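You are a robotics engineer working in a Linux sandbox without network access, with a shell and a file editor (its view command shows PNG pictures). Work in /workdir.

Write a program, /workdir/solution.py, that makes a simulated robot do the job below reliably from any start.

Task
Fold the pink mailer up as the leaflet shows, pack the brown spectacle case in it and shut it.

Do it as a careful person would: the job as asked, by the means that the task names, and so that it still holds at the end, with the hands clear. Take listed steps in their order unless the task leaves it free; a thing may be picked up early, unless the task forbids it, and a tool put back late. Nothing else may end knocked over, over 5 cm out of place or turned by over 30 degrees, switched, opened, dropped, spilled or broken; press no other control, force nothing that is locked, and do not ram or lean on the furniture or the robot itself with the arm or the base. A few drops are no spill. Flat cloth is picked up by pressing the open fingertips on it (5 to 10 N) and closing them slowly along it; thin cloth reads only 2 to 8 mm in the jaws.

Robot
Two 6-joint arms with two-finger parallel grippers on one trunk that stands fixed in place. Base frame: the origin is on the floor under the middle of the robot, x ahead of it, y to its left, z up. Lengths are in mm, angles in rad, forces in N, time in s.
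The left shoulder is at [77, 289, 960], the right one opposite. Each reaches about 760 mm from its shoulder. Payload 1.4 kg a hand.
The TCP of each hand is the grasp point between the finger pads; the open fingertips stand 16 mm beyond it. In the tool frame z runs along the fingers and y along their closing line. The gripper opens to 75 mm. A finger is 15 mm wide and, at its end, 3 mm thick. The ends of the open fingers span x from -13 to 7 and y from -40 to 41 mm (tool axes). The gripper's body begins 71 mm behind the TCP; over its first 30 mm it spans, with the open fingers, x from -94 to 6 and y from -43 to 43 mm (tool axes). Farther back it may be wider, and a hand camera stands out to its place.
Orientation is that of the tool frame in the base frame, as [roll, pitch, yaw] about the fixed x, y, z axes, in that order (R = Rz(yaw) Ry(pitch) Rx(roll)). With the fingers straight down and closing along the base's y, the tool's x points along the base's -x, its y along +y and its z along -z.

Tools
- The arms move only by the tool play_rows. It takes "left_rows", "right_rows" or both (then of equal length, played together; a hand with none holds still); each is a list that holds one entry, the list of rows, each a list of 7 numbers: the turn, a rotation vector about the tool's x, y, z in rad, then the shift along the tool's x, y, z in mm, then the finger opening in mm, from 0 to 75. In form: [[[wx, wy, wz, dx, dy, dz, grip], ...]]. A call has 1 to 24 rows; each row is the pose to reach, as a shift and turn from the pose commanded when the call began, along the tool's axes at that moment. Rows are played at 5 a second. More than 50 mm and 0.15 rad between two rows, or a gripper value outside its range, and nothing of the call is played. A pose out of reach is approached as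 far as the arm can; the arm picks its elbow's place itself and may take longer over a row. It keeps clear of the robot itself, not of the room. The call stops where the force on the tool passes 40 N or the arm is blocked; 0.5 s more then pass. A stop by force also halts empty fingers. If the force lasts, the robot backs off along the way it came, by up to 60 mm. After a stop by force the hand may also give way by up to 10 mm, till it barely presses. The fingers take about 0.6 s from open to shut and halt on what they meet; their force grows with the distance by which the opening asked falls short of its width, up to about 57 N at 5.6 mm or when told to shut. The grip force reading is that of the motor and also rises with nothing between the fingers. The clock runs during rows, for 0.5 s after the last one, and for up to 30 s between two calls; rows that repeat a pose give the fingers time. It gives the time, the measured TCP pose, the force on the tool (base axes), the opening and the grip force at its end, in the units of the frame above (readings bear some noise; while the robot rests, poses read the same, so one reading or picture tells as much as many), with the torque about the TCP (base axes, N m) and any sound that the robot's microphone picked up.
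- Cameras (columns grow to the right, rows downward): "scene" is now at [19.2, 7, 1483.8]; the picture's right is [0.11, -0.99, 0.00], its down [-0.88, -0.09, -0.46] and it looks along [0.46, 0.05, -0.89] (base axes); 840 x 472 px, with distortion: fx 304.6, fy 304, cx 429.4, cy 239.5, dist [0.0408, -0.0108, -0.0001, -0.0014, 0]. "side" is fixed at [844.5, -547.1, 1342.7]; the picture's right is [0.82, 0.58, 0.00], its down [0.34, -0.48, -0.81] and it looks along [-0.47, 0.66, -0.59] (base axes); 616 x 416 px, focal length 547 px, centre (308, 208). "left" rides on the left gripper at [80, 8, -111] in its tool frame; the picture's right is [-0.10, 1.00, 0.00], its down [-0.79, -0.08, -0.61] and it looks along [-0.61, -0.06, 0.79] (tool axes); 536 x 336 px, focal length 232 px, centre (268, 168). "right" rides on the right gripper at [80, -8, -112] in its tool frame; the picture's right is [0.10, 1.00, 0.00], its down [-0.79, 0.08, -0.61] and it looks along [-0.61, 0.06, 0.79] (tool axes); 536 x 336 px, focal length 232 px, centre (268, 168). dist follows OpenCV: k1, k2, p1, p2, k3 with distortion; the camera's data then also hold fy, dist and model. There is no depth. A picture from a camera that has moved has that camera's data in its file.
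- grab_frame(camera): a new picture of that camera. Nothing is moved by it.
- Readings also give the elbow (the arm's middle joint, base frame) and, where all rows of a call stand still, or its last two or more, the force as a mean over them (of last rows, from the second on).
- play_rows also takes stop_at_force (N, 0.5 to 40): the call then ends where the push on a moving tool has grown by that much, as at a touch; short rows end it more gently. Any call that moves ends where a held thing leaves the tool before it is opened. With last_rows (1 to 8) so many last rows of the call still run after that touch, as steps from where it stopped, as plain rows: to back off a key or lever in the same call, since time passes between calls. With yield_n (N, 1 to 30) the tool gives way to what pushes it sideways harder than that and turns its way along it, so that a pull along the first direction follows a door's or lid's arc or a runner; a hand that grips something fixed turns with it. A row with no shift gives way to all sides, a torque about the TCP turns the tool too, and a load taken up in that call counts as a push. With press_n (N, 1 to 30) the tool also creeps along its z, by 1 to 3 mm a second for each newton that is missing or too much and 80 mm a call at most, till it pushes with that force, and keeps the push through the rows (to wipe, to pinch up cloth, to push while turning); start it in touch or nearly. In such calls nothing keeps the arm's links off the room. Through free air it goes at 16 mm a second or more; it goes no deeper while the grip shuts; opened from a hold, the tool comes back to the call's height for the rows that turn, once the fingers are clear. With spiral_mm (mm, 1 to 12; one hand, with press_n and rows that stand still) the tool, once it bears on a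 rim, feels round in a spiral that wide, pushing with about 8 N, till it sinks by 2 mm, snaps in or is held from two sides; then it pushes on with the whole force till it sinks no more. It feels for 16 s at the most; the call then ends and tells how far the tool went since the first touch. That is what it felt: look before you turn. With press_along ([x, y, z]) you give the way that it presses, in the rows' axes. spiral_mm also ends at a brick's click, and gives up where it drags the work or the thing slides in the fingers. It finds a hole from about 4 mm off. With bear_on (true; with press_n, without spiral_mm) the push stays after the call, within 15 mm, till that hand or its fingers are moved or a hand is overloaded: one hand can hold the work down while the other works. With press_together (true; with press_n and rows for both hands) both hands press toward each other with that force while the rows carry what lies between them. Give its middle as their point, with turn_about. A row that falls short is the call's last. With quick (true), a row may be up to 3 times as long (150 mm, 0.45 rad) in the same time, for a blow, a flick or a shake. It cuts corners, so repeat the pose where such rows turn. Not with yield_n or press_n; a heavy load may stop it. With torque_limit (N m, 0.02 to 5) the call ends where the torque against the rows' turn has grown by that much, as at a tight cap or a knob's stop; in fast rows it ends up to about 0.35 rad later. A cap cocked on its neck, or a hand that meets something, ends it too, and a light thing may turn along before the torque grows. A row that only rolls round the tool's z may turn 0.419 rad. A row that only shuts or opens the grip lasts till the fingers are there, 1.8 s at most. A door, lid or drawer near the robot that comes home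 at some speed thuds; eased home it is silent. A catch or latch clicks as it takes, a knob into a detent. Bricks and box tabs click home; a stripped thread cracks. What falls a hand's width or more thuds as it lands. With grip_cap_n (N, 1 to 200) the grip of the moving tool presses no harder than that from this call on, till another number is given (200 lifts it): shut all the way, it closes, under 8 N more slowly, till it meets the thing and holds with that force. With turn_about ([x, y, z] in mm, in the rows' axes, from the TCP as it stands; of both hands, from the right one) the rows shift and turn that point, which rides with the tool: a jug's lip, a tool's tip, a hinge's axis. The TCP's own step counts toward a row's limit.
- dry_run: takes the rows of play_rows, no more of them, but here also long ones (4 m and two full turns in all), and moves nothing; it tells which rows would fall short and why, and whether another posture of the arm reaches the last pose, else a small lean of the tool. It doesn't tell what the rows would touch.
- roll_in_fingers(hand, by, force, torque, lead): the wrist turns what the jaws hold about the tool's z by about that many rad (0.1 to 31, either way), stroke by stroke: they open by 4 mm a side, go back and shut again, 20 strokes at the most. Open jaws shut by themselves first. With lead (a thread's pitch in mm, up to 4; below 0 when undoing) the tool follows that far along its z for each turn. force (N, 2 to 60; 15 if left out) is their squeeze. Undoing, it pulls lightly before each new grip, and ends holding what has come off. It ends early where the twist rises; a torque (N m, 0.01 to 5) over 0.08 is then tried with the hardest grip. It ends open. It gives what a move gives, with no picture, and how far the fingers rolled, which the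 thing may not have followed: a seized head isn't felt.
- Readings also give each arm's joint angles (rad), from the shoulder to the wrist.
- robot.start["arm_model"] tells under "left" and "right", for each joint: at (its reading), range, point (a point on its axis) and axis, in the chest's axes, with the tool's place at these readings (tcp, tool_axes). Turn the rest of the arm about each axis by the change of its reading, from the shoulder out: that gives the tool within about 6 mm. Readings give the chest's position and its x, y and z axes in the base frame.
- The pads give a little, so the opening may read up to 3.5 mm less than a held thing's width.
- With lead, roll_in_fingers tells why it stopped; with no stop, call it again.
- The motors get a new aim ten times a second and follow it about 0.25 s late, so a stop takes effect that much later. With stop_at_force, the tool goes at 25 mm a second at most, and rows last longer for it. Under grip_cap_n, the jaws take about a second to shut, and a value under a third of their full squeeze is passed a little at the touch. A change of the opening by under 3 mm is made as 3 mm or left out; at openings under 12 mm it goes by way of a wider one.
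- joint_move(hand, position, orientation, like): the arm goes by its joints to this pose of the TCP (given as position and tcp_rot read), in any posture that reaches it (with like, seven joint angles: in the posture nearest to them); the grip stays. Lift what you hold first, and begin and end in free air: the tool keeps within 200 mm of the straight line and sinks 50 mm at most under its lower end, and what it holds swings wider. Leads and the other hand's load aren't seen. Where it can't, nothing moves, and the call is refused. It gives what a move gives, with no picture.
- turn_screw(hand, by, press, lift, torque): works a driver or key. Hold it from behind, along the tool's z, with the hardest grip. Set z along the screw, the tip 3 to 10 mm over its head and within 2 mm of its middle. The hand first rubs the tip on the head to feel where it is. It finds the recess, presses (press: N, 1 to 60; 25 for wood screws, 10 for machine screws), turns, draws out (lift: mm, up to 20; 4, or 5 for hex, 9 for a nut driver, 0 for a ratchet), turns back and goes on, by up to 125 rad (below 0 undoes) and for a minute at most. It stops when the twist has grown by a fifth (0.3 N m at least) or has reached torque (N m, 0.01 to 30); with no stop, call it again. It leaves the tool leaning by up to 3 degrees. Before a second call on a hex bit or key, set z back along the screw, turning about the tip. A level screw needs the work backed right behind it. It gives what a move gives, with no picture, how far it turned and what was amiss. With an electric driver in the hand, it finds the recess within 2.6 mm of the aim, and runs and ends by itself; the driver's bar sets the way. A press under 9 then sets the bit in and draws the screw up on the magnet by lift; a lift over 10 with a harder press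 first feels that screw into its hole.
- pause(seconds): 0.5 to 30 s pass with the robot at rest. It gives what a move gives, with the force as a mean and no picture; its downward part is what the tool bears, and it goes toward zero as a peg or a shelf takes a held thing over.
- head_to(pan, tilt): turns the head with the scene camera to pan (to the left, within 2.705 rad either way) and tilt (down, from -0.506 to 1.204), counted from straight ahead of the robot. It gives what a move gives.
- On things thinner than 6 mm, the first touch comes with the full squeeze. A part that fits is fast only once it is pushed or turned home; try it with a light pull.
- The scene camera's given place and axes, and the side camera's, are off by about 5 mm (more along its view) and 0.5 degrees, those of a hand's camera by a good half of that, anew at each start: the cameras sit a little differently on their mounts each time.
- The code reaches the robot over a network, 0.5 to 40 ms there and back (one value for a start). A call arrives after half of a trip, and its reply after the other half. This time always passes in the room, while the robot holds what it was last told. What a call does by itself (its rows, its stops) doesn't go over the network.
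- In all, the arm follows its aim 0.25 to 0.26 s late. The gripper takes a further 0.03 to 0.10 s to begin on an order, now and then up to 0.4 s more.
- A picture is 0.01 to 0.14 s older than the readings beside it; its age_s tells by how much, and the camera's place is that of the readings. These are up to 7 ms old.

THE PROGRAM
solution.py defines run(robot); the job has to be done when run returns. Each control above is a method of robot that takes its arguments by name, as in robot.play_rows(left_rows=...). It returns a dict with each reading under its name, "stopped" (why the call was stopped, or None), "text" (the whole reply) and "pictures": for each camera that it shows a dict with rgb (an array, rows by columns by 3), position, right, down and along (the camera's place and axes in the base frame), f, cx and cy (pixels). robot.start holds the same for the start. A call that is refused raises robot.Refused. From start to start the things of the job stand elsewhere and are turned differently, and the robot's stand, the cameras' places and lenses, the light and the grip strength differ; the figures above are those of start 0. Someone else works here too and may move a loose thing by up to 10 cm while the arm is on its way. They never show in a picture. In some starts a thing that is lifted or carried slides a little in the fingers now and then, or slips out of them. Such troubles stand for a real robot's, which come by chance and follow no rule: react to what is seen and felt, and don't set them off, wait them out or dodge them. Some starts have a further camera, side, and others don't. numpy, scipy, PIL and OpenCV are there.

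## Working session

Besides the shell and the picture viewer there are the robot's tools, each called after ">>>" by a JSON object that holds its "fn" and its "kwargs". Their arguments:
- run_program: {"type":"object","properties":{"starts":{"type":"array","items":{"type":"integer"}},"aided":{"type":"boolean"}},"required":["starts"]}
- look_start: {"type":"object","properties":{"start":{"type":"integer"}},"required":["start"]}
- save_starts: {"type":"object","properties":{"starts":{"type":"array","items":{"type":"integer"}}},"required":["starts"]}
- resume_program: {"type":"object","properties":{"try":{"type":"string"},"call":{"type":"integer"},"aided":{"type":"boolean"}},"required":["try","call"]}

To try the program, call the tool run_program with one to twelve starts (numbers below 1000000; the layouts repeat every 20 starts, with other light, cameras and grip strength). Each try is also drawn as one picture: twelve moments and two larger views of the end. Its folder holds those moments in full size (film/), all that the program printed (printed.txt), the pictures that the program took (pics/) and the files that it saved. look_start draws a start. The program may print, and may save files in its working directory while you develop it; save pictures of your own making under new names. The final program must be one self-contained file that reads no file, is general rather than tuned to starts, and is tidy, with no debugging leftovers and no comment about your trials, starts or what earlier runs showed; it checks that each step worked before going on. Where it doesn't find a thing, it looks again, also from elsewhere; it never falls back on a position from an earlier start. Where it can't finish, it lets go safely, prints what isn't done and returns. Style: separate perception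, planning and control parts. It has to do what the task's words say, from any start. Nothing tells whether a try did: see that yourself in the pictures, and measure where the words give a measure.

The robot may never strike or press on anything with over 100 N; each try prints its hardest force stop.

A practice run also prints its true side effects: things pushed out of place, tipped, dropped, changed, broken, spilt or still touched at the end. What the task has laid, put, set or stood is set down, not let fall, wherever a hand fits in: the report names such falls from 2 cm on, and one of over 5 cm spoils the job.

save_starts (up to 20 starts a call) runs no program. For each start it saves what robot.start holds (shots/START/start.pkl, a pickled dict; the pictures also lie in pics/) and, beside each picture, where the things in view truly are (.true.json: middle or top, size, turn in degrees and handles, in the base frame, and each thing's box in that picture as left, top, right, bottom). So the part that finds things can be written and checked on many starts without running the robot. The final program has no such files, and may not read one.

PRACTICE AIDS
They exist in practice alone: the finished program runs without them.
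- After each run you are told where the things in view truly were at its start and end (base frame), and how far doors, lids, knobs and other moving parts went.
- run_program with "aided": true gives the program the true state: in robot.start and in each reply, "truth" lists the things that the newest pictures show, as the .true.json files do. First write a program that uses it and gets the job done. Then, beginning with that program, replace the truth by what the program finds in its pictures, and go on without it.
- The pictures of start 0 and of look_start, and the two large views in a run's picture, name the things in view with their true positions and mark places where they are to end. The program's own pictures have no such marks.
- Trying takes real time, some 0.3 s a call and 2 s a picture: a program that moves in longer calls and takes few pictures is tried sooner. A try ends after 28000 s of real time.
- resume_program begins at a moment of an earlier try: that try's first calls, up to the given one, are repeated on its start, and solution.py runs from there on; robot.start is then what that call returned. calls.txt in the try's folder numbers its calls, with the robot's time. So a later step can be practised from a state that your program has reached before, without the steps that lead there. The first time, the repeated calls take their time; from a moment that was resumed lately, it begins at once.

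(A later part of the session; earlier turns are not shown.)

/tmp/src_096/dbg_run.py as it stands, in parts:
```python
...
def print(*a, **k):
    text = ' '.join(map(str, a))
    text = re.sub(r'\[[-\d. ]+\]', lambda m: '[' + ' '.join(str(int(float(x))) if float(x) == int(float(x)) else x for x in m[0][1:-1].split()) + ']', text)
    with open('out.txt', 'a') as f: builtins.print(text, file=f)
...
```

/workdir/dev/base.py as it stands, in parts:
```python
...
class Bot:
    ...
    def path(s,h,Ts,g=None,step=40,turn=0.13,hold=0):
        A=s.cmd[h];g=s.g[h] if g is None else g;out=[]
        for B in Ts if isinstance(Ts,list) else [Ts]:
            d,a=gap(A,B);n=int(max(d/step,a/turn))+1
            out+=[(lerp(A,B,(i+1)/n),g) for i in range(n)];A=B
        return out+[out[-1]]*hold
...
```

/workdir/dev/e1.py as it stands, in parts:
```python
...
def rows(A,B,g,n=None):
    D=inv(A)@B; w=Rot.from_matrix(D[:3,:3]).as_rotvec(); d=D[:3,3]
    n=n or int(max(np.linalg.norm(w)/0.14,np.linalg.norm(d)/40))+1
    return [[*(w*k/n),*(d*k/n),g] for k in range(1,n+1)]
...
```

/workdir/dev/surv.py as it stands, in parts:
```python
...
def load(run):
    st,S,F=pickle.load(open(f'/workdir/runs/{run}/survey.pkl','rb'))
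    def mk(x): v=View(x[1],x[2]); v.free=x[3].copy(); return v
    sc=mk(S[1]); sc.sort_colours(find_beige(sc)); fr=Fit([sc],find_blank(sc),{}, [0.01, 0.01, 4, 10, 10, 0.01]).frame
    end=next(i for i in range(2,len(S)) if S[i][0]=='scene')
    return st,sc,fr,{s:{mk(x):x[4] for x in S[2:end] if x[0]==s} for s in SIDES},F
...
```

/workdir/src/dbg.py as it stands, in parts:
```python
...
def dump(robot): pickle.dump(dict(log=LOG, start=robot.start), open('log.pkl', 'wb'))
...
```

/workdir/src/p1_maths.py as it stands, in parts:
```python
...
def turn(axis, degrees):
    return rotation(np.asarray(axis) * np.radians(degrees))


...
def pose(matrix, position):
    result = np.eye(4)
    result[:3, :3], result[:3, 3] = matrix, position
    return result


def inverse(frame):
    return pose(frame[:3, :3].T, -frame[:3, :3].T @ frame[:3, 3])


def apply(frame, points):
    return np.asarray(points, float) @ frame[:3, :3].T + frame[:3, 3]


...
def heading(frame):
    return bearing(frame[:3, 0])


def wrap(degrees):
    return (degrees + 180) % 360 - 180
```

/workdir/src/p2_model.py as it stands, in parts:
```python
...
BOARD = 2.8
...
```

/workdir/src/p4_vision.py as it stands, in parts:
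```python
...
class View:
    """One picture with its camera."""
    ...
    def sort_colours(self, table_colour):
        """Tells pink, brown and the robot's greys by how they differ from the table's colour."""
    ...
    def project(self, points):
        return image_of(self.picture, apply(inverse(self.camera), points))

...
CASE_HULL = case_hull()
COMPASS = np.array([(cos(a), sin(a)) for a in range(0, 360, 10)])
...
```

View /tmp/m.png

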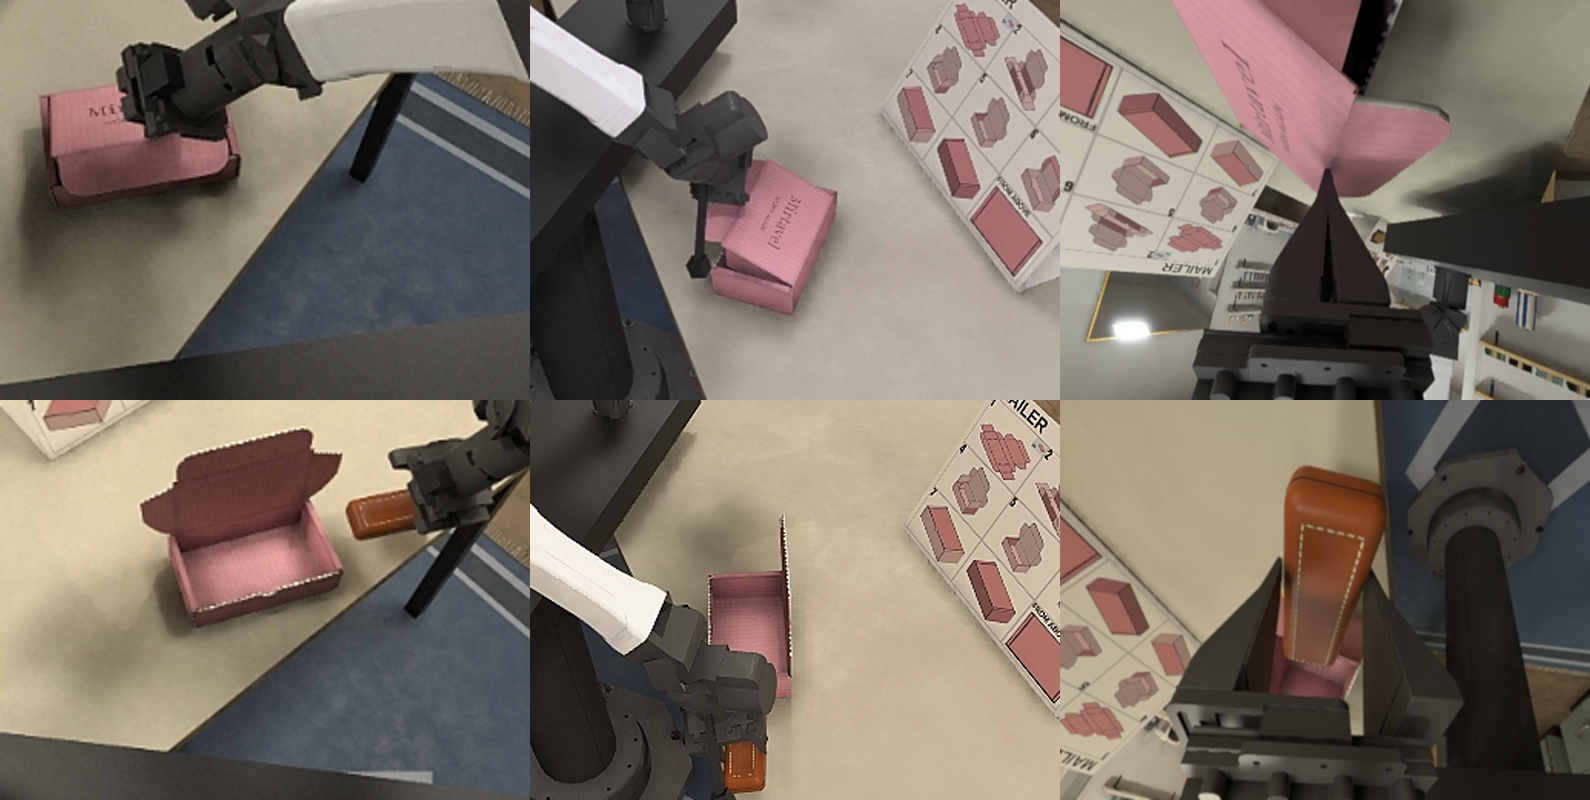

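```bash
cd /workdir; cat > dev/cs.py <<'E'
import glob,re,sys,numpy as np
E=[];F=[]
for f in sorted(sum((glob.glob(f'runs/{p}_*/out.txt') for p in sys.argv[1:]),[])):
    t=open(f).read()
    L=re.findall(r'packed \[ *(-?\d+)\.? +(-?\d+)\.? +\d+\.?\] (-?\d+) seen \[ *(-?\d+)\.? +(-?\d+)',t)
    if not L: continue
    L=np.array(L,int); e=L[:,3]-L[:,0]; E.append(e.mean()); F.append(e[0])
    m=re.search(r'>> crease lid 1.*?LOOK[^\n]*? lid=(\d+)',t,re.S)
    print(f[5:-8],'true',L[0,0],'->',L[-1,0],'y',L[-1,1],'err',*e,'cc',t.count('>> centre case'),'lid',m and m[1])
print(np.mean(E),np.std(E),np.mean(F),np.std(F))
E
python3 dev/cs.py 131 138 139 141; cd src; grep -n "def find_packed_case" -B45 -A28 p4_vision.py; awk '/^def locate_case/{p=1} /^def slide_blank/{p=0} p' p8_steps.py
```

```text
131_start53 true 2 -> 1 y 4 err 1 1 0 0 -1 0 cc 0 lid 39
131_start54 true 1 -> 0 y 5 err 1 0 1 0 0 1 cc 0 lid 40
131_start56 true -3 -> -2 y 2 err 5 3 3 2 2 1 cc 0 lid 39
131_start57 true 1 -> 0 y 6 err 1 3 2 2 2 1 -1 cc 0 lid 40
131_start58 true -2 -> -2 y 4 err 3 1 -1 -1 -1 -1 cc 0 lid 41
131_start59 true 1 -> 1 y 3 err 0 0 0 -1 0 -2 cc 0 lid 39
131_start60 true 2 -> 2 y 4 err 2 1 0 0 1 -1 cc 0 lid 38
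131_start61 true -2 -> -3 y 7 err -1 -1 -2 -3 -2 -2 cc 0 lid 40
131_start62 true 2 -> 3 y 5 err 3 3 2 2 2 1 cc 0 lid 40
131_start64 true 0 -> 0 y 6 err 3 2 2 1 1 0 cc 0 lid 40
131_start66 true -1 -> -1 y 7 err 1 0 -1 -1 -1 0 cc 0 lid 40
131_start69 true 2 -> 1 y 7 err 1 1 0 -2 0 -2 -3 -1 -2 cc 0 lid 39
138_start1001 true 1 -> -1 y 10 err 0 -3 -1 -3 -4 -3 cc 0 lid 40
138_start1009 true 3 -> 3 y 6 err -1 -1 -1 -1 -1 0 cc 0 lid 39
138_start1013 true 6 -> 1 y 5 err 2 2 1 1 0 0 -2 cc 1 lid 40
138_start2002 true 4 -> 4 y 8 err 2 0 1 1 0 -1 cc 0 lid 41
138_start2026 true 1 -> -1 y 10 err 2 0 1 -1 0 0 cc 0 lid 41
138_start2036 true 0 -> 0 y -1 err 6 6 4 3 4 2 cc 0 lid 39
138_start2037 true -1 -> -2 y 5 err 3 2 2 0 0 1 cc 0 lid 41
138_start2076 true 0 -> 0 y 6 err 3 1 1 0 1 -1 cc 0 lid 39
139_start1013 true 4 -> 3 y 8 err 2 2 0 0 -1 -2 cc 0 lid 39
139_start2072 true 1 -> -1 y 3 err 1 0 0 -2 0 0 cc 0 lid 38
139_start63 true 6 -> 1 y 6 err 2 3 1 1 0 0 -1 cc 1 lid 39
139_start65 true -12 -> -3 y 6 err 3 2 0 0 0 0 0 cc 1 lid 40
139_start67 true 7 -> -1 y 7 err 1 3 0 -1 0 -1 -1 cc 1 lid 40
139_start68 true 2 -> 2 y 4 err 5 3 1 2 1 2 cc 0 lid 40
139_start70 true -5 -> -1 y 5 err 3 -1 0 0 -1 -1 -1 cc 1 lid 40
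139_start71 true 2 -> 3 y 5 err 3 0 0 0 0 -1 cc 0 lid 40
139_start75 true 2 -> 1 y 7 err 0 0 1 0 0 0 cc 0 lid 40
139_start77 true -2 -> -2 y 6 err 2 0 0 -1 -1 0 cc 0 lid 41
141_start72 true 1 -> 0 y 6 err 0 0 0 0 -1 0 cc 0 lid 39
141_start73 true 7 -> 0 y 9 err 2 3 0 0 1 1 -2 cc 1 lid 38
141_start74 true 6 -> -1 y 7 err 2 2 1 0 0 -1 0 cc 1 lid 40
141_start76 true -1 -> -2 y 6 err 2 2 1 0 1 0 cc 0 lid 38
141_start79 true -1 -> -1 y 7 err 2 0 1 0 0 -2 cc 0 lid 41
141_start80 true 5 -> 5 y 8 err 2 0 -1 -1 0 -1 cc 0 lid 31
141_start81 true 1 -> -2 y 12 err 0 -3 -3 -2 -2 -1 cc 0 lid 40
141_start82 true -2 -> -3 y 7 err 3 1 1 0 1 1 cc 0 lid 41
141_start84 true -1 -> -2 y 6 err 2 0 0 -1 -1 1 cc 0 lid 40
141_start86 true -1 -> -3 y 10 err 1 -1 -1 0 -2 -1 cc 0 lid 41
141_start89 true 1 -> 0 y 7 err 1 -1 -1 -2 -2 1 cc 0 lid 41
0.35694928377855195 1.1796650510184266 1.853658536585366 1.474349391190967
418-
419-
420-def least_margin(table, points):
421-    return map_coordinates(table, cell_of(points).T, order=1).min()
422-
423-
424-def case_hull():
425-    """Points on the spectacle case, whose edges are rounded."""
426-    ball = [(cos(a) * cos(b), sin(a) * cos(b), sin(b))
427-            for a in range(0, 360, 30) for b in range(-90, 91, 30)]
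428-    return np.array([Z * CASE[2] / 2 + np.sign(np.round(p, 3) + 1e-4) * (CASE / 2 - 11)
429-                     + np.multiply(p, 11) for p in ball])
430-
431-
432-CASE_HULL = case_hull()
433-COMPASS = np.array([(cos(a), sin(a)) for a in range(0, 360, 10)])
434-
435-
436-def find_case(view, near=None):
437-    """The spectacle case's frame on the table, fitted to a brown patch; None if none fits."""
438-    brown = (view.brown & (view.free > 0)).astype(np.uint8)
439-    brown = cv2.morphologyEx(brown, cv2.MORPH_CLOSE, np.ones((5, 5)))
440-    count, labels = cv2.connectedComponents(brown)
441-    cells = view.sample(labels, np.round(view.project(GRID + Z * CASE[2] / 2)))
442-    best = (np.inf, None)
443-    for label in range(1, count):
444-        spots = GRID[cells == label][:, :2]
445-        if not 0.6 < len(spots) * CELL ** 2 / (CASE[0] * CASE[1]) < 3:
446-            continue
447-        if near is not None and np.linalg.norm(spots.mean(0) - near[:2]) > 200:
448-            continue
449-        extent = (np.argwhere(labels == label)[:, ::-1] @ COMPASS.T).max(0)
450-
451-        def misses(x):
452-            return (view.project(apply(on_table(*x), CASE_HULL)) @ COMPASS.T).max(0) - extent
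453-
454-        along = np.linalg.svd(spots - spots.mean(0), full_matrices=False)[2][0]
455-        x = least_squares(misses, [*spots.mean(0), bearing(along)], loss="soft_l1").x
456-        scale = np.linalg.norm(on_table(*x)[:3, 3] - view.camera[:3, 3]) / view.picture["f"]
457-        miss = np.abs(misses(x)).mean() * scale
458-        if miss < min(best[0], 7):
459-            best = (miss, on_table(*x))
460-    return best[1]
461-
462-
463:def find_packed_case(views, frame):
464-    """The case's pose in the tray's frame, though the walls hide parts of it; None if it isn't there."""
465-    def placed(x):
466-        return pose(turn(Z, x[2]), [x[0], x[1], BOARD])
467-
468-    extents = {}
469-    for view in views:
470-        tray = view.project(apply(frame, list(product((-90, 90), (-55, 55), (0, 52)))))
471-        inside = cv2.fillConvexPoly(0 * view.free, cv2.convexHull(np.round(tray).astype(np.int32)), 1)
472-        pixels = np.argwhere(cv2.blur(1.0 * inside * view.brown, (7, 7)) > 0.5)[:, ::-1]
473-        if len(pixels) > 100:
474-            extents[view] = (pixels @ COMPASS.T).max(0)
475-
476-    def misses(x):
477-        hull = apply(frame @ placed(x), CASE_HULL)
478-        hidden = np.concatenate([(view.project(hull) @ COMPASS.T).max(0) - extent
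479-                                 for view, extent in extents.items()])
480-        return np.minimum(hidden, 0.5 * np.log1p(np.abs(hidden)))
481-
482-    return placed(least_squares(misses, [0, 0, 0], loss="soft_l1").x) if len(extents) > 1 else None
483-
484-
485-def find_apexes(arm, pictures):
486-    """The pixels at which the open fingers' dark tips end in the hand's own pictures."""
487-    grey = np.median([picture["rgb"].mean(-1) for picture in pictures], 0)
488-    steps = np.stack(np.meshgrid(*[np.arange(-14, 14.1, 0.25)] * 2), -1)
489-    apexes = []
490-    for guess in image_of(pictures[0], apply(inverse(arm.mount), APEXES)):
491-        patch = View.sample(grey, guess + steps)
def locate_case(bench):
    """Finds the case from afar, then from near by with the right hand's camera."""
    case = next((case for case in map(find_case, search_views(bench)) if case is not None), None)
    if case is None:
        raise Trouble("the case can't be found")
    if "left" in bench.watching:
        bench.rest("left")
    near = find_case(bench.peer("right", case[:3, 3]), case[:3, 3])
    return case if near is None else near


def take_case(bench, side, case, grasp):
    """Grasps the case and lifts it off the table; returns the hand's way in the case's frame."""
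    bench.approach(case, **{side: hovering(grasp)})
    bench.hands.follow(case, {side: [grasp.raised(30), grasp]})
    bench.hands.grip(side, 0, 30, 3)
    held = Way(inverse(case) @ bench.hands.tool(side), 0)
    if abs(bench.hands.width(side) - CASE[1]) > 7:
        raise Trouble("the case isn't in the jaws")
    bench.hands.follow(case, {side: [held.raised(18)]})
    return held


def move_case(bench, side, case, grasp, place):
    """Carries the case low over the table and sets it down at a place."""
    held, goal = take_case(bench, side, case, grasp), case_frame(bench.arms[side], place, grasp)
    bench.hands.follow(goal, {side: [held.raised(18), held.pushing(-Z * 2)]}, step=16)
    rep(bench, side, 'set', cams=())
    bench.hands.grip(side, OPEN, rows=2)
    bench.hands.follow(goal, {side: [grasp, grasp.raised(30), hovering(grasp)]})


def pull_case(bench, side, case, hook):
    pulled = hook.shifted(unit(hook.tool[:3, 0] * [1, 1, 0]) * 115)
    bench.approach(case, **{side: hovering(hook)})
    bench.hands.follow(case, {side: [hook.raised(30), hook, pulled, pulled.raised(70)]}, step=8)


def fetch_case(bench, case, place):
    """Brings the case to a place, or at least nearer to the right hand."""
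    for side, goal in (("right", place), ("right", HANDOVER), ("left", HANDOVER)):
        grasp = case_grasp(bench.arms[side], case, goal)
        if grasp:
            return move_case(bench, side, case, grasp, goal)
    for side in ("right", "left"):
        hook = case_hook(bench.arms[side], case)
        if hook:
            return pull_case(bench, side, case, hook)
    raise Trouble("the case is out of reach")


def park_case(bench, place):
    """Sets the case aside, where it's clear of the folding and easy to take."""
    for _ in range(5):
        case = locate_case(bench)
        print('case', case[:2, 3].round(), round(heading(case)), 'goal', place[:2].round(), TRUTH['C']['centre'], TRUTH['C']['yaw'], TRUTH['C']['tilt'])
        if np.linalg.norm(case[:2, 3] - place[:2]) < 25:
            return
        bench.attempt(fetch_case, case, place)
    raise Trouble("the case can't be set aside")
```

```bash
cd /workdir; export OMP_NUM_THREADS=1; cat src/lib.py | head -20; grep -n "^class View" -A22 src/p4_vision.py; grep -n "brown" src/p4_vision.py | head; grep -n '"front":\|wing"\] =\|inner"\] =\|outer"\] =\|top"\] =' -A1 src/p2_model.py | head -30; nproc
```

```text
import json, glob, os, sys
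for _f in sorted(glob.glob('/workdir/src/p[1-9]_*.py')) + ['/workdir/src/dbg.py']: exec(compile(open(_f).read(), _f, 'exec'))
27:class View:
28-    """One picture with its camera."""
29-
30-    def __init__(self, picture, camera):
31-        self.picture, self.camera, self.slack = picture, camera, np.full(6, 1e-3)
32-        self.rgb = cv2.GaussianBlur(picture["rgb"].astype(np.float32), (0, 0), 0.7) + 4
33-        self.chroma = np.log(self.rgb[..., [0, 2]] / self.rgb[..., [1]])
34-        self.free = np.ones(self.rgb.shape[:2], np.uint8)
35-        self.glare = np.clip((self.rgb - 250) / 6, 0, 1)
36-
37-    def sort_colours(self, table_colour):
38-        """Tells pink, brown and the robot's greys by how they differ from the table's colour."""
39-        red, blue = np.moveaxis(self.chroma - table_colour, -1, 0)
40-        self.red, self.blue = red, blue
41-        ruddy = (red + 0.6 * blue) / 0.28
42-        clipped = self.glare[..., 0] * np.maximum(ruddy, blue / 0.11 - ruddy)
43-        pink = np.minimum(ruddy + clipped, (blue + 0.05) / 0.08)
44-        self.pink = np.clip(pink - self.glare[..., 1], 0, 1).astype(np.float32)
45-        self.brown = (red > 0.24) & (ruddy > 0.55) & (blue < -0.05)
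46-        self.tint = 0.7 * self.rgb @ [1, -np.exp(table_colour).sum(), 1]
47-        dull = (ruddy < 0.45) & (cv2.blur(blue - red, (5, 5)) < 0.36)
48-        self.grey = dull & (blue > 0.06)
49-        dark = dull & (self.rgb[..., 1] < (0.35 + 0.3 * self.grey) * np.percentile(self.rgb[..., 1], 90))
38:        """Tells pink, brown and the robot's greys by how they differ from the table's colour."""
45:        self.brown = (red > 0.24) & (ruddy > 0.55) & (blue < -0.05)
241:        brown = cv2.blur(view.brown.astype(np.float32), (5, 5)) > 0.5
242:        known = (view.free > 0) & (cv2.dilate(brown.astype(np.uint8), np.ones((5, 5))) == 0)
437:    """The spectacle case's frame on the table, fitted to a brown patch; None if none fits."""
438:    brown = (view.brown & (view.free > 0)).astype(np.uint8)
439:    brown = cv2.morphologyEx(brown, cv2.MORPH_CLOSE, np.ones((5, 5)))
440:    count, labels = cv2.connectedComponents(brown)
472:        pixels = np.argwhere(cv2.blur(1.0 * inside * view.brown, (7, 7)) > 0.5)[:, ::-1]
24:        "front": ("base", -56.5 * Y, -Y, mirrored(notch + [(95, -108), (95, -56.5)])),
25-        "back": ("base", 56.5 * Y, Y, mirrored([(95, 56.5), (95, 107.5)])),
--
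113:    fast = {"front": 90.5, "back": 90} if is_tray(angles) else {}
114-    for side in ("left", "right"):
1
```

```bash
cd /workdir; export OMP_NUM_THREADS=1; sed -n 14,40p src/p2_model.py; cat > dev/pc0.py <<'E'
exec(open('/workdir/src/lib.py').read())
D=[]
for f in sorted(sum((glob.glob(f'/workdir/runs/{p}_*/out.txt') for p in (131,138,139,141)),[])):
    ns=re.findall(r'LOOK(\d+) [^\n]*\npacked',open(f).read())
    for k,n in enumerate(ns[:3]):
        p=f[:-7]+f'look{int(n):02d}.pkl'
        if not os.path.exists(p): continue
        d=pickle.load(open(p,'rb')); s=pickle.load(open(f[:-7]+f's{int(n):02d}.pkl','rb'))
        if d['angles']['right wing']>25: continue
        T=s['truth']; c=apply(inverse(T['F']),T['C']['centre']); yaw=wrap(2*(T['C']['yaw']-heading(T['F'])))/2
        V=[]
        for pic,cam,col,free in d['views']:
            v=View(pic,cam); v.sort_colours(col); V.append(({k:x for k,x in pic.items() if k!='rgb'},cam,np.packbits(v.brown),v.brown.shape))
        D.append((f[14:-8],n,s['frame'],np.r_[c[:2],yaw],V))
pickle.dump(D,open('/tmp/pc.pkl','wb')); print(len(D))
E
time python3 dev/pc0.py; grep -n "def find_mailer" -A40 src/p4_vision.py | grep -n "camera"; grep -n "cameras" src/p4_vision.py
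```

```text
    def mirrored(half):
        return half + [(-x, y) for x, y in half[::-1]]

    notch = [(10 * sin(a), -108 + 10 * cos(a)) for a in (15, 40, 65, 90)]
    tuck = [(84, 217.5), (84, 242), (82, 251), (77, 257.5), (70, 261.5), (62, 262.5)]
    ear = [(95, 58.5), (146, 59), (149, 62), (149, 90), (137, 98), (124, 104), (95, 106.5)]
    wing = [(87.5, 110.5), (100, 115), (111, 124), (124, 142), (130.5, 159), (130.5, 196),
            (87.5, 211)]
    panels = {
        "base": (None, 0 * X, 0 * X, mirrored([(98, -56.5), (98, 56.5)])),
        "front": ("base", -56.5 * Y, -Y, mirrored(notch + [(95, -108), (95, -56.5)])),
        "back": ("base", 56.5 * Y, Y, mirrored([(95, 56.5), (95, 107.5)])),
        "lid": ("back", 107.5 * Y, Y, mirrored([(87.5, 107.5), (87.5, 217.5)])),
        "tuck": ("lid", 217.5 * Y, Y, mirrored(tuck)),
    }
    for side, s in (("left", -1), ("right", 1)):
        def add(name, parent, x, outline, t=1):
            outline = [(s * a, t * b) for a, b in outline][::s * t]
            panels[f"{side} {name}"] = (parent, s * x * X, s * X, outline)

        add("outer", "base", 98, [(98, -56.5), (149.5, -56.5), (149.5, 56.5), (98, 56.5)])
        add("top", f"{side} outer", 149.5, [(149.5, -55), (156.5, -54), (156.5, 54), (149.5, 55)])
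        add("inner", f"{side} top", 156.5,
            [(156.5, -54), (206.5, -51.5), (206.5, 51.5), (156.5, 54)])
        add("front ear", "front", 95, ear, -1)
        add("back ear", "back", 95, ear)
        add("wing", "lid", 87.5, wing)
90
190:        frame, folds, cameras = np.split(self.x, [6, 6 + len(self.loose)])
195:        self.cameras = [view.camera @ nudge(change)
196:                        for view, change in zip(self.views, cameras.reshape(-1, 6))]
201:        outline = Outline(view, view.camera @ inverse(self.cameras[k]) @ self.frame, self.angles)
217:        points, seen_from = place_points(self.poses, panels, flat), inverse(self.cameras[k]) @ self.frame
376:        for canvas, camera in zip(self.canvases, fit.cameras):
real	0m4.247s
user	0m2.959s
sys	0m0.859s
```

```bash
cd /workdir; export OMP_NUM_THREADS=1; cat > dev/pc1.py <<'E'
exec(open('/workdir/src/lib.py').read())
D=pickle.load(open('/tmp/pc.pkl','rb'))
def mk(pic,cam,b,shape):
    v=View.__new__(View); v.picture=pic; v.camera=cam; v.brown=np.unpackbits(b)[:shape[0]*shape[1]].reshape(shape)>0; v.free=np.ones(shape,np.uint8); return v
def new(views, frame, w=(1,1,1), soft=1, shrink=0):
    def placed(x): return pose(turn(Z, x[2]), [x[0], x[1], BOARD])
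    def outline(view, points): return cv2.convexHull(view.project(apply(frame, points)).astype(np.float32))
    extents, mouths = {}, {}
    for view in views:
        mouths[view] = outline(view, [*product((-90, 90), (-55, 55), (53.5,))])
        inside = cv2.fillConvexPoly(0 * view.free, np.round(outline(view,list(product((-90, 90), (-55, 55), (0, 52))))).astype(np.int32), 1)
        pixels = np.argwhere(cv2.blur(1.0 * inside * view.brown, (7, 7)) > 0.5)[:, ::-1]
        if len(pixels) > 100: extents[view] = (pixels @ COMPASS.T).max(0)
    def misses(x):
        out=[]
        for k,(view, extent) in enumerate(extents.items()):
            whole = outline(view, apply(placed(x), CASE_HULL))
            shown = cv2.intersectConvexConvex(whole, mouths[view])[1]
            out.append(w[k]*((shown[:,0] @ COMPASS.T).max(0) - extent - (x[3+k] if shrink is None else shrink)))
        h=np.concatenate(out)
        return np.minimum(h, soft*np.log1p(np.abs(h))) if soft else h
    return placed(least_squares(misses, np.ones(6 if shrink is None else 3), loss="soft_l1", jac=lambda x: np.array([(misses(x+e*.3)-misses(x-e*.3))/.6 for e in np.eye(len(x))]).T).x)
def ev(name,f):
    E=[]
    for r,n,F,c,V in D:
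        p=f([mk(*v) for v in V],F); E.append(np.r_[p[:2,3],heading(p)]-c)
    E=np.array(E); y=np.array([d[3][1] for d in D]); pk=np.array([heading(d[2])<-77 for d in D])
    print(name,'mean',E.mean(0).round(1),'std',E.std(0).round(2),'x range',E[:,0].min().round(1),E[:,0].max().round(1),'corr y',np.corrcoef(E[:,0],y)[0,1].round(2),'work/pack',E[~pk,0].mean().round(1),E[pk,0].mean().round(1)); return E
ev('old',find_packed_case)
ev('new',new)
ev('new nosoft',lambda v,F:new(v,F,soft=0,shrink=1))
ev('new shrink',lambda v,F:new(v,F,shrink=1))
ev('new free',lambda v,F:new(v,F,shrink=None))
for w in np.eye(3): ev(f'new {w}',lambda v,F:new(v,F,w=w,shrink=1))
ev('hands',lambda v,F:new(v,F,w=(1,1,0),shrink=1))
E
time python3 dev/pc1.py
```

```text
old mean [ 1.3  0.7 -0. ] std [1.55 1.15 1.01] x range -2.9 5.6 corr y -0.55 work/pack 1.9 0.6
new mean [ 1.3  0.7 -0.1] std [1.59 1.16 0.9 ] x range -3.1 5.7 corr y -0.55 work/pack 1.9 0.5
new nosoft mean [ 1.   0.6 -0.4] std [1.64 1.01 0.66] x range -2.6 5.6 corr y -0.45 work/pack 1.6 0.2
new shrink mean [ 1.1  0.4 -0.3] std [1.49 1.06 0.6 ] x range -2.4 5.2 corr y -0.45 work/pack 1.6 0.5
new free mean [ 1.5  0.7 -0. ] std [1.52 1.22 0.97] x range -2.4 6.4 corr y -0.55 work/pack 2.0 0.9
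new [1. 0. 0.] mean [ 6.   2.1 -0.9] std [2.47 1.89 0.58] x range 0.8 11.4 corr y -0.15 work/pack 6.2 5.7
new [0. 1. 0.] mean [-1.4 -0.   0.7] std [2.82 2.25 0.69] x range -7.4 6.3 corr y -0.43 work/pack -0.4 -2.5
new [0. 0. 1.] mean [ 0.6  0.9 -0.9] std [2.03 1.63 0.88] x range -3.6 6.3 corr y -0.5 work/pack 1.6 -0.5
hands mean [ 1.1  0.3 -0.1] std [1.77 1.09 0.66] x range -2.5 5.4 corr y -0.34 work/pack 1.3 0.8
real	0m22.643s
user	0m20.540s
sys	0m1.755s
```

```bash
cd /workdir; export OMP_NUM_THREADS=1; sed -i "s/        V=\[\]/        V=[];W=[]/; s/v.sort_colours(col); V.append/v.free=free; v.sort_colours(col); v.slack=np.array([0.2,0.2,0.2,1.5,1.5,1.5]); W.append(v); V.append/; s/        D.append((f\[14:-8\],n,s\['frame'\]/        S=_find_mailer(W,*d['before']); V=[(v[0],cam,*v[2:]) for v,cam in zip(V,S.cameras)]\n        D.append((f[14:-8],n,S.frame/" dev/pc0.py; time python3 dev/pc0.py; python3 dev/pc1.py
```

```text
old mean [ 1.3  0.7 -0. ] std [1.55 1.15 1.01] x range -2.9 5.6 corr y -0.55 work/pack 1.9 0.6
new mean [ 1.3  0.7 -0.1] std [1.59 1.16 0.9 ] x range -3.1 5.7 corr y -0.55 work/pack 1.9 0.5
new nosoft mean [ 1.   0.6 -0.4] std [1.64 1.01 0.66] x range -2.6 5.6 corr y -0.45 work/pack 1.6 0.2
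new shrink mean [ 1.1  0.4 -0.3] std [1.49 1.06 0.6 ] x range -2.4 5.2 corr y -0.45 work/pack 1.6 0.5
new free mean [ 1.5  0.7 -0. ] std [1.52 1.22 0.97] x range -2.4 6.4 corr y -0.55 work/pack 2.0 0.9
new [1. 0. 0.] mean [ 6.   2.1 -0.9] std [2.47 1.89 0.58] x range 0.8 11.4 corr y -0.15 work/pack 6.2 5.7
new [0. 1. 0.] mean [-1.4 -0.   0.7] std [2.82 2.25 0.69] x range -7.4 6.3 corr y -0.43 work/pack -0.4 -2.5
new [0. 0. 1.] mean [ 0.6  0.9 -0.9] std [2.03 1.63 0.88] x range -3.6 6.3 corr y -0.5 work/pack 1.6 -0.5
hands mean [ 1.1  0.3 -0.1] std [1.77 1.09 0.66] x range -2.5 5.4 corr y -0.34 work/pack 1.3 0.8Traceback (most recent call last):
  File "/workdir/dev/pc0.py", line 14, in <module>
    S=_find_mailer(W,*d['before']); V=[(v[0],cam,*v[2:]) for v,cam in zip(V,S.cameras)]
                                                                            ^^^^^^^^^
AttributeError: 'Shape' object has no attribute 'cameras'

real	0m2.581s
user	0m2.427s
sys	0m0.117s
```

```bash
cd /workdir; export OMP_NUM_THREADS=1; sed -n 172,197p src/p4_vision.py; sed -n 362,398p src/p4_vision.py
```

```text
    def __init__(self, views, frame, angles, spread, loose=None, reaches=(16, 8, 4, 2.5)):
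        self.views, self.start, self.guess, self.loose = views, frame, angles, loose or {}
        spread = np.concatenate([spread, list(self.loose.values())] + [v.slack for v in views])
        self.x = np.zeros(len(spread))
        self.place()
        for reach in reaches:
            matches = [self.match(k, reach) for k in range(len(views))]
            for _ in range(4):
                parts = [self.misses(k, *match[:4]) for k, match in enumerate(matches)]
                miss, slopes = (np.concatenate(part) for part in zip(*parts))
                weighted = slopes.T / (max(reach / 4, 1.0) ** 2 + (2 * miss) ** 2)
                self.information = weighted @ slopes
                self.x -= np.linalg.solve(self.information + np.diag(spread ** -2.0),
                                          weighted @ miss + self.x / spread ** 2)
                self.place()
        self.share = (np.abs(miss) < 1.2).sum() / max(sum(match[4] for match in matches), 50)

    def place(self):
        frame, folds, cameras = np.split(self.x, [6, 6 + len(self.loose)])
        self.frame = self.start @ nudge(frame)
        self.angles = {**self.guess, **{name: self.guess.get(name, 0) + change
                                        for name, change in zip(self.loose, folds)}}
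        self.poses = panel_poses(self.angles)
        self.cameras = [view.camera @ nudge(change)
                        for view, change in zip(self.views, cameras.reshape(-1, 6))]

        self.canvases, self.frame, self.former, self.angles = canvases, frame, angles, dict(angles)
        self.fit(12, {}, (16, 8, 4, 2.5))
        for wide in (True, True, False):
            for options in fold_options(self.angles, wide):
                self.choose(options)
            loose = {name: 4 for name in self.angles if name not in locked(self.angles)}
            fit = self.fit(6, loose, (8, 4, 2.5) if wide else (4, 2.5))
        self.score, self.share = self.scores([self.angles], CARRIES[0])[0], fit.share
        self.angles = fit.angles

    def fit(self, shift, loose, reaches):
        fit = Fit([canvas.view for canvas in self.canvases], self.frame, self.angles,
                  [0.01, 0.01, shift / 3, shift, shift, 0.01], loose, reaches)
        self.frame = fit.frame
        for canvas, camera in zip(self.canvases, fit.cameras):
            canvas.camera = camera
        return fit

    def scores(self, guesses, moving):
        poses = [self.frame @ panel_poses(angles) for angles in guesses]
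        changes = np.array([[angles[name] - was for name, was in self.former.items()] for angles in guesses])
        sunk = [TABLE_Z - place_points(each, CORNER_PANEL, CORNER_POINT)[:, 2].min() for each in poses]
        return (sum(canvas.scores(poses, moving) for canvas in self.canvases)
                - 2 * np.log1p((changes / 8) ** 2).sum(1) - 10 * np.maximum(sunk, 0))

    def choose(self, options):
        """Takes the best of the options, or keeps the angles as they are."""
        guesses = [{**self.angles, **option} for option in [{}, *options]]
        guesses = np.unique([list({**guess, **locked(guess)}.values()) for guess in guesses], axis=0)
        moving = CARRIES[1:][np.ptp(guesses, axis=0) > 0].any(0)
        guesses = [dict(zip(self.angles, guess)) for guess in guesses]
        self.angles.update(guesses[self.scores(guesses, moving).argmax() if moving.any() else 0])


def find_mailer(views, frame, angles):
    """The mailer's shape where it was thought to be, or elsewhere if it suits the views better there."""
    canvases = [Canvas(view) for view in views]
```

```bash
cd /workdir; export OMP_NUM_THREADS=1; sed -i "s/zip(V,S.cameras)/zip(V,[c.camera for c in S.canvases])/" dev/pc0.py; time python3 dev/pc0.py; python3 dev/pc1.py; cat > /tmp/v.py <<'E'
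exec(open('/workdir/src/lib.py').read())
D=pickle.load(open('/tmp/pc.pkl','rb')); rows=[]
for want in ('138_start2036','141_start81','139_start68'):
    r,n,F,c,V=[d for d in D if d[0]==want][1]
    d=pickle.load(open(f'/workdir/runs/{r}/look{int(n):02d}.pkl','rb')); ims=[]
    for (pic,_,col,free),vv in zip(d['views'],V):
        v=View(pic,vv[1]); v.sort_colours(col)
        P=v.project(apply(F@pose(turn(Z,c[2]),[c[0],c[1],BOARD]),CASE_HULL)); m=P.mean(0).round().astype(int); R=55; S=4
        x0,y0=m-R; im=cv2.copyMakeBorder(pic['rgb'],R,R,R,R,0)[y0+R:y0+3*R,x0+R:x0+3*R]; im=cv2.resize(im,None,fx=S,fy=S,interpolation=cv2.INTER_CUBIC)
        b=cv2.resize(cv2.copyMakeBorder(v.brown.astype(np.uint8),R,R,R,R,0)[y0+R:y0+3*R,x0+R:x0+3*R],None,fx=S,fy=S,interpolation=0)
        cv2.drawContours(im,cv2.findContours(b,cv2.RETR_LIST,1)[0],-1,(0,255,255),1)
        cv2.polylines(im,[cv2.convexHull(((P-[x0,y0]+.5)*S).astype(np.int32))],True,(0,255,0),1); ims.append(im[50:-50])
    rows.append(np.hstack(ims))
cv2.imwrite('/tmp/m.png',np.vstack(rows)[...,::-1])
E
python3 /tmp/v.py
```

```text
90
old mean [ 0.1 -1.  -0.8] std [1.17 0.99 0.78] x range -2.8 4.1 corr y -0.46 work/pack 0.4 -0.3
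new mean [-0.  -1.  -0.8] std [1.18 0.97 0.73] x range -2.9 4.1 corr y -0.45 work/pack 0.3 -0.4
new nosoft mean [-0.4 -0.7  0.1] std [1.21 0.76 0.56] x range -3.2 2.9 corr y -0.38 work/pack -0.1 -0.8
new shrink mean [-0.1 -1.  -0.2] std [1.1  0.8  0.56] x range -2.5 3.2 corr y -0.37 work/pack 0.1 -0.3
new free mean [ 0.4 -1.2 -1. ] std [1.13 0.94 0.81] x range -2.2 5.1 corr y -0.43 work/pack 0.5 0.2
new [1. 0. 0.] mean [ 4.5 -1.2 -1. ] std [1.41 0.89 0.55] x range 1.3 8.3 corr y -0.22 work/pack 4.0 5.0
new [0. 1. 0.] mean [-5.   0.7  1.1] std [1.56 1.34 0.68] x range -10.3 0.3 corr y -0.25 work/pack -4.5 -5.6
new [0. 0. 1.] mean [-0.1  0.5 -1. ] std [1.71 1.16 0.85] x range -3.3 6.5 corr y -0.43 work/pack 0.5 -0.8
hands mean [-0.2 -1.5 -0. ] std [1.05 0.82 0.57] x range -3.1 2.5 corr y -0.19 work/pack -0.3 -0.1
real	3m19.194s
user	3m14.413s
sys	0m0.392s
```

View /tmp/m.png

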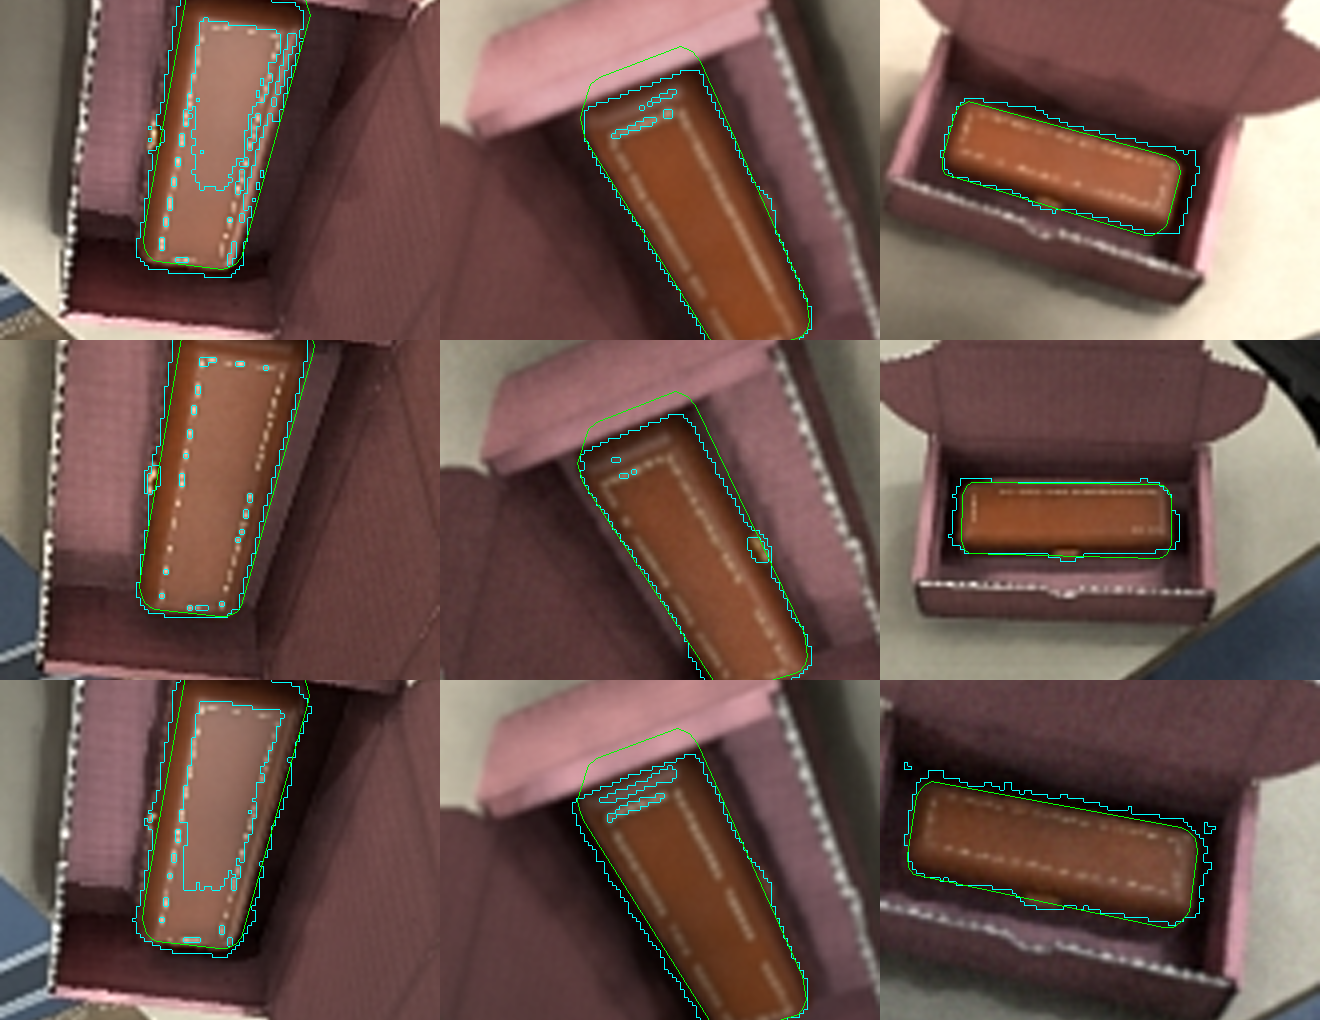

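```bash
cd /workdir/src; wc -l *.py; cat p9_main.py
```

```text
    78 chk.py
   129 dbg.py
    10 dbg_run.py
    55 dry.py
     2 lib.py
    92 p1_maths.py
   165 p2_model.py
   111 p3_arm.py
   539 p4_vision.py
   637 p5_plan.py
   227 p6_control.py
   185 p7_job.py
   473 p8_steps.py
   122 p9_main.py
     1 x_a.py
    12 x_b.py
    10 x_c.py
    24 x_cal.py
  2872 total

# ------------------------------------------------------------------ the order of work


class Task:
    """A step with its details, whether it is done, and how often it may be tried."""

    def __init__(self, done, tries, step, *details):
        self.done, self.tries, self.step, self.details = done, tries, step, details
        words = [word for word in details if isinstance(word, str)]
        self.name = " ".join(step.__name__.split("_") + words)


class Aid(Task):
    """A task that only prepares the next one, and is passed over when its tries are spent."""


def wall_tasks(bench, work):
    """The front and the back wall go up."""
    angles = bench.angles
    if angles["back"] < 25:
        slack = 1 if lift_of(angles, "left") < 12 else 1.8
        yield Aid(is_near(bench.frame, work, 6 * slack, 18 * slack), 8, slide_blank, work)
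        for side in SIDES:
            yield Task(lift_of(angles, side) > 13, 8, lift_side_flap, side)
    yield Task(angles["front"] > 13, 5, lift_front_wall)
    yield Task(angles["back"] > 30, 4, scoop_back_wall)
    eased = 18 * any(angles[ear] > 50 for ear in EAR_STANCES)
    yield Task(angles["back"] > 62 - eased, 4, raise_back_wall)
    yield Task(angles["front"] > 70 - eased, 4, raise_front_wall)


def side_tasks(bench, work):
    """The ears go in, and the side walls are rolled over them."""
    angles = bench.angles
    yield Aid(is_near(bench.frame, work, 8, 22), 2, shift_tray, work)
    for side in SIDES:
        enough = 50 if lift_of(angles, "right") > 65 else 66
        ears = [ear for ear in (f"{side} back ear", f"{side} front ear") if angles[ear] < enough]
        yield Task(not ears, 4, fold_ears, side, ears)
    for side in ("right", "left"):
        creased = lift_of(angles, side) > 65 and f"{side} wall creased" in bench.felt
        yield Task(creased, 4, crease_side_wall, side)
        yield Aid(is_closed(angles, "right") or angles["back"] > 74 and angles["front"] > 82, 3, square_walls)
        yield Task(is_closed(angles, side), 5, close_side_wall, side)


def packing_tasks(bench, packing):
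    """The case goes in, and the lid's flaps are folded."""
    angles = bench.angles
    for side in SIDES:
        yield Aid(bench.case is not None or f"{side} roll pressed" in bench.felt, 2, level_roll, side)
    yield Task(bench.case is not None, 5, pack_case)
    play = 6 if angles["right wing"] < 25 else 8.5
    yield Aid(abs(bench.case[0, 3] - 2) < play or angles["tuck"] > 20, 2, centre_case)
    yield Aid(is_near(bench.frame, packing, 8, 22), 2, shift_tray, packing)
    yield Task(min(angles["left wing"], angles["right wing"]) > 28, 3, bend_wings)
    for side in SIDES:
        yield Task(angles[f"{side} wing"] > 86, 5, double_wing, side)
    yield Task(angles["tuck"] > 20, 3, bend_tuck)


def closing_tasks(bench, packing):
    """The lid comes down with its flaps inside."""
    angles = bench.angles
    if angles["lid"] < 68:
        yield Aid(is_near(bench.frame, packing, 10, 30), 2, carry_tray, packing)
        yield Aid(angles["lid"] > 33.5, 2, crease_lid)
        yield Task(angles["lid"] > 25, 2, crease_lid)
        yield Task(angles["tuck"] > 50, 4, fold_tuck)
        yield Task(False, 6, shut_lid)
    yield Task(angles["lid"] > 87 and "lid pressed" in bench.felt, 3, press_lid)


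def agenda(bench):
    """The tasks in the leaflet's order, as the mailer now stands."""
    work, packing = (place(bench.table, bench.elbow_room) for place in (work_frame, packing_frame))
    if not is_tray(bench.angles):
        yield from wall_tasks(bench, work)
        yield from side_tasks(bench, work)
    if is_open(bench.angles):
        yield from packing_tasks(bench, packing)
    yield from closing_tasks(bench, packing)


def work_through(bench):
    """Does the first task that isn't done and looks at what came of it, till none is left."""
    tries, aids = Counter(), Counter()
    while True:
        due = (task for task in agenda(bench) if not task.done)
        task = next((task for task in due if not isinstance(task, Aid) or aids[task.name] < task.tries), None)
        if task is None:
            return
        if isinstance(task, Aid):
            aids[task.name] += 1
        else:
            tries[task.name] += 1
            aids.clear()
        if tries[task.name] > task.tries:
            raise Trouble(f"the step '{task.name}' doesn't succeed")
        print('>>', task.name, tries[task.name] + aids[task.name])
        bench.attempt(task.step, *task.details)
        bench.look()


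def do_job(bench):
    bench.survey()
    park_case(bench, apply(work_frame(bench.table), PARKING))
    bench.overlook()
    bench.look()
    work_through(bench)
    bench.rest(*SIDES)


def run(robot):
    bench = Bench(robot)
    try:
        do_job(bench)
        print("The case is packed and the mailer is shut.")
    except (Trouble, robot.Refused) as trouble:
        bench.hands.back_off()
        print(f"The job isn't done: {trouble}.")
```

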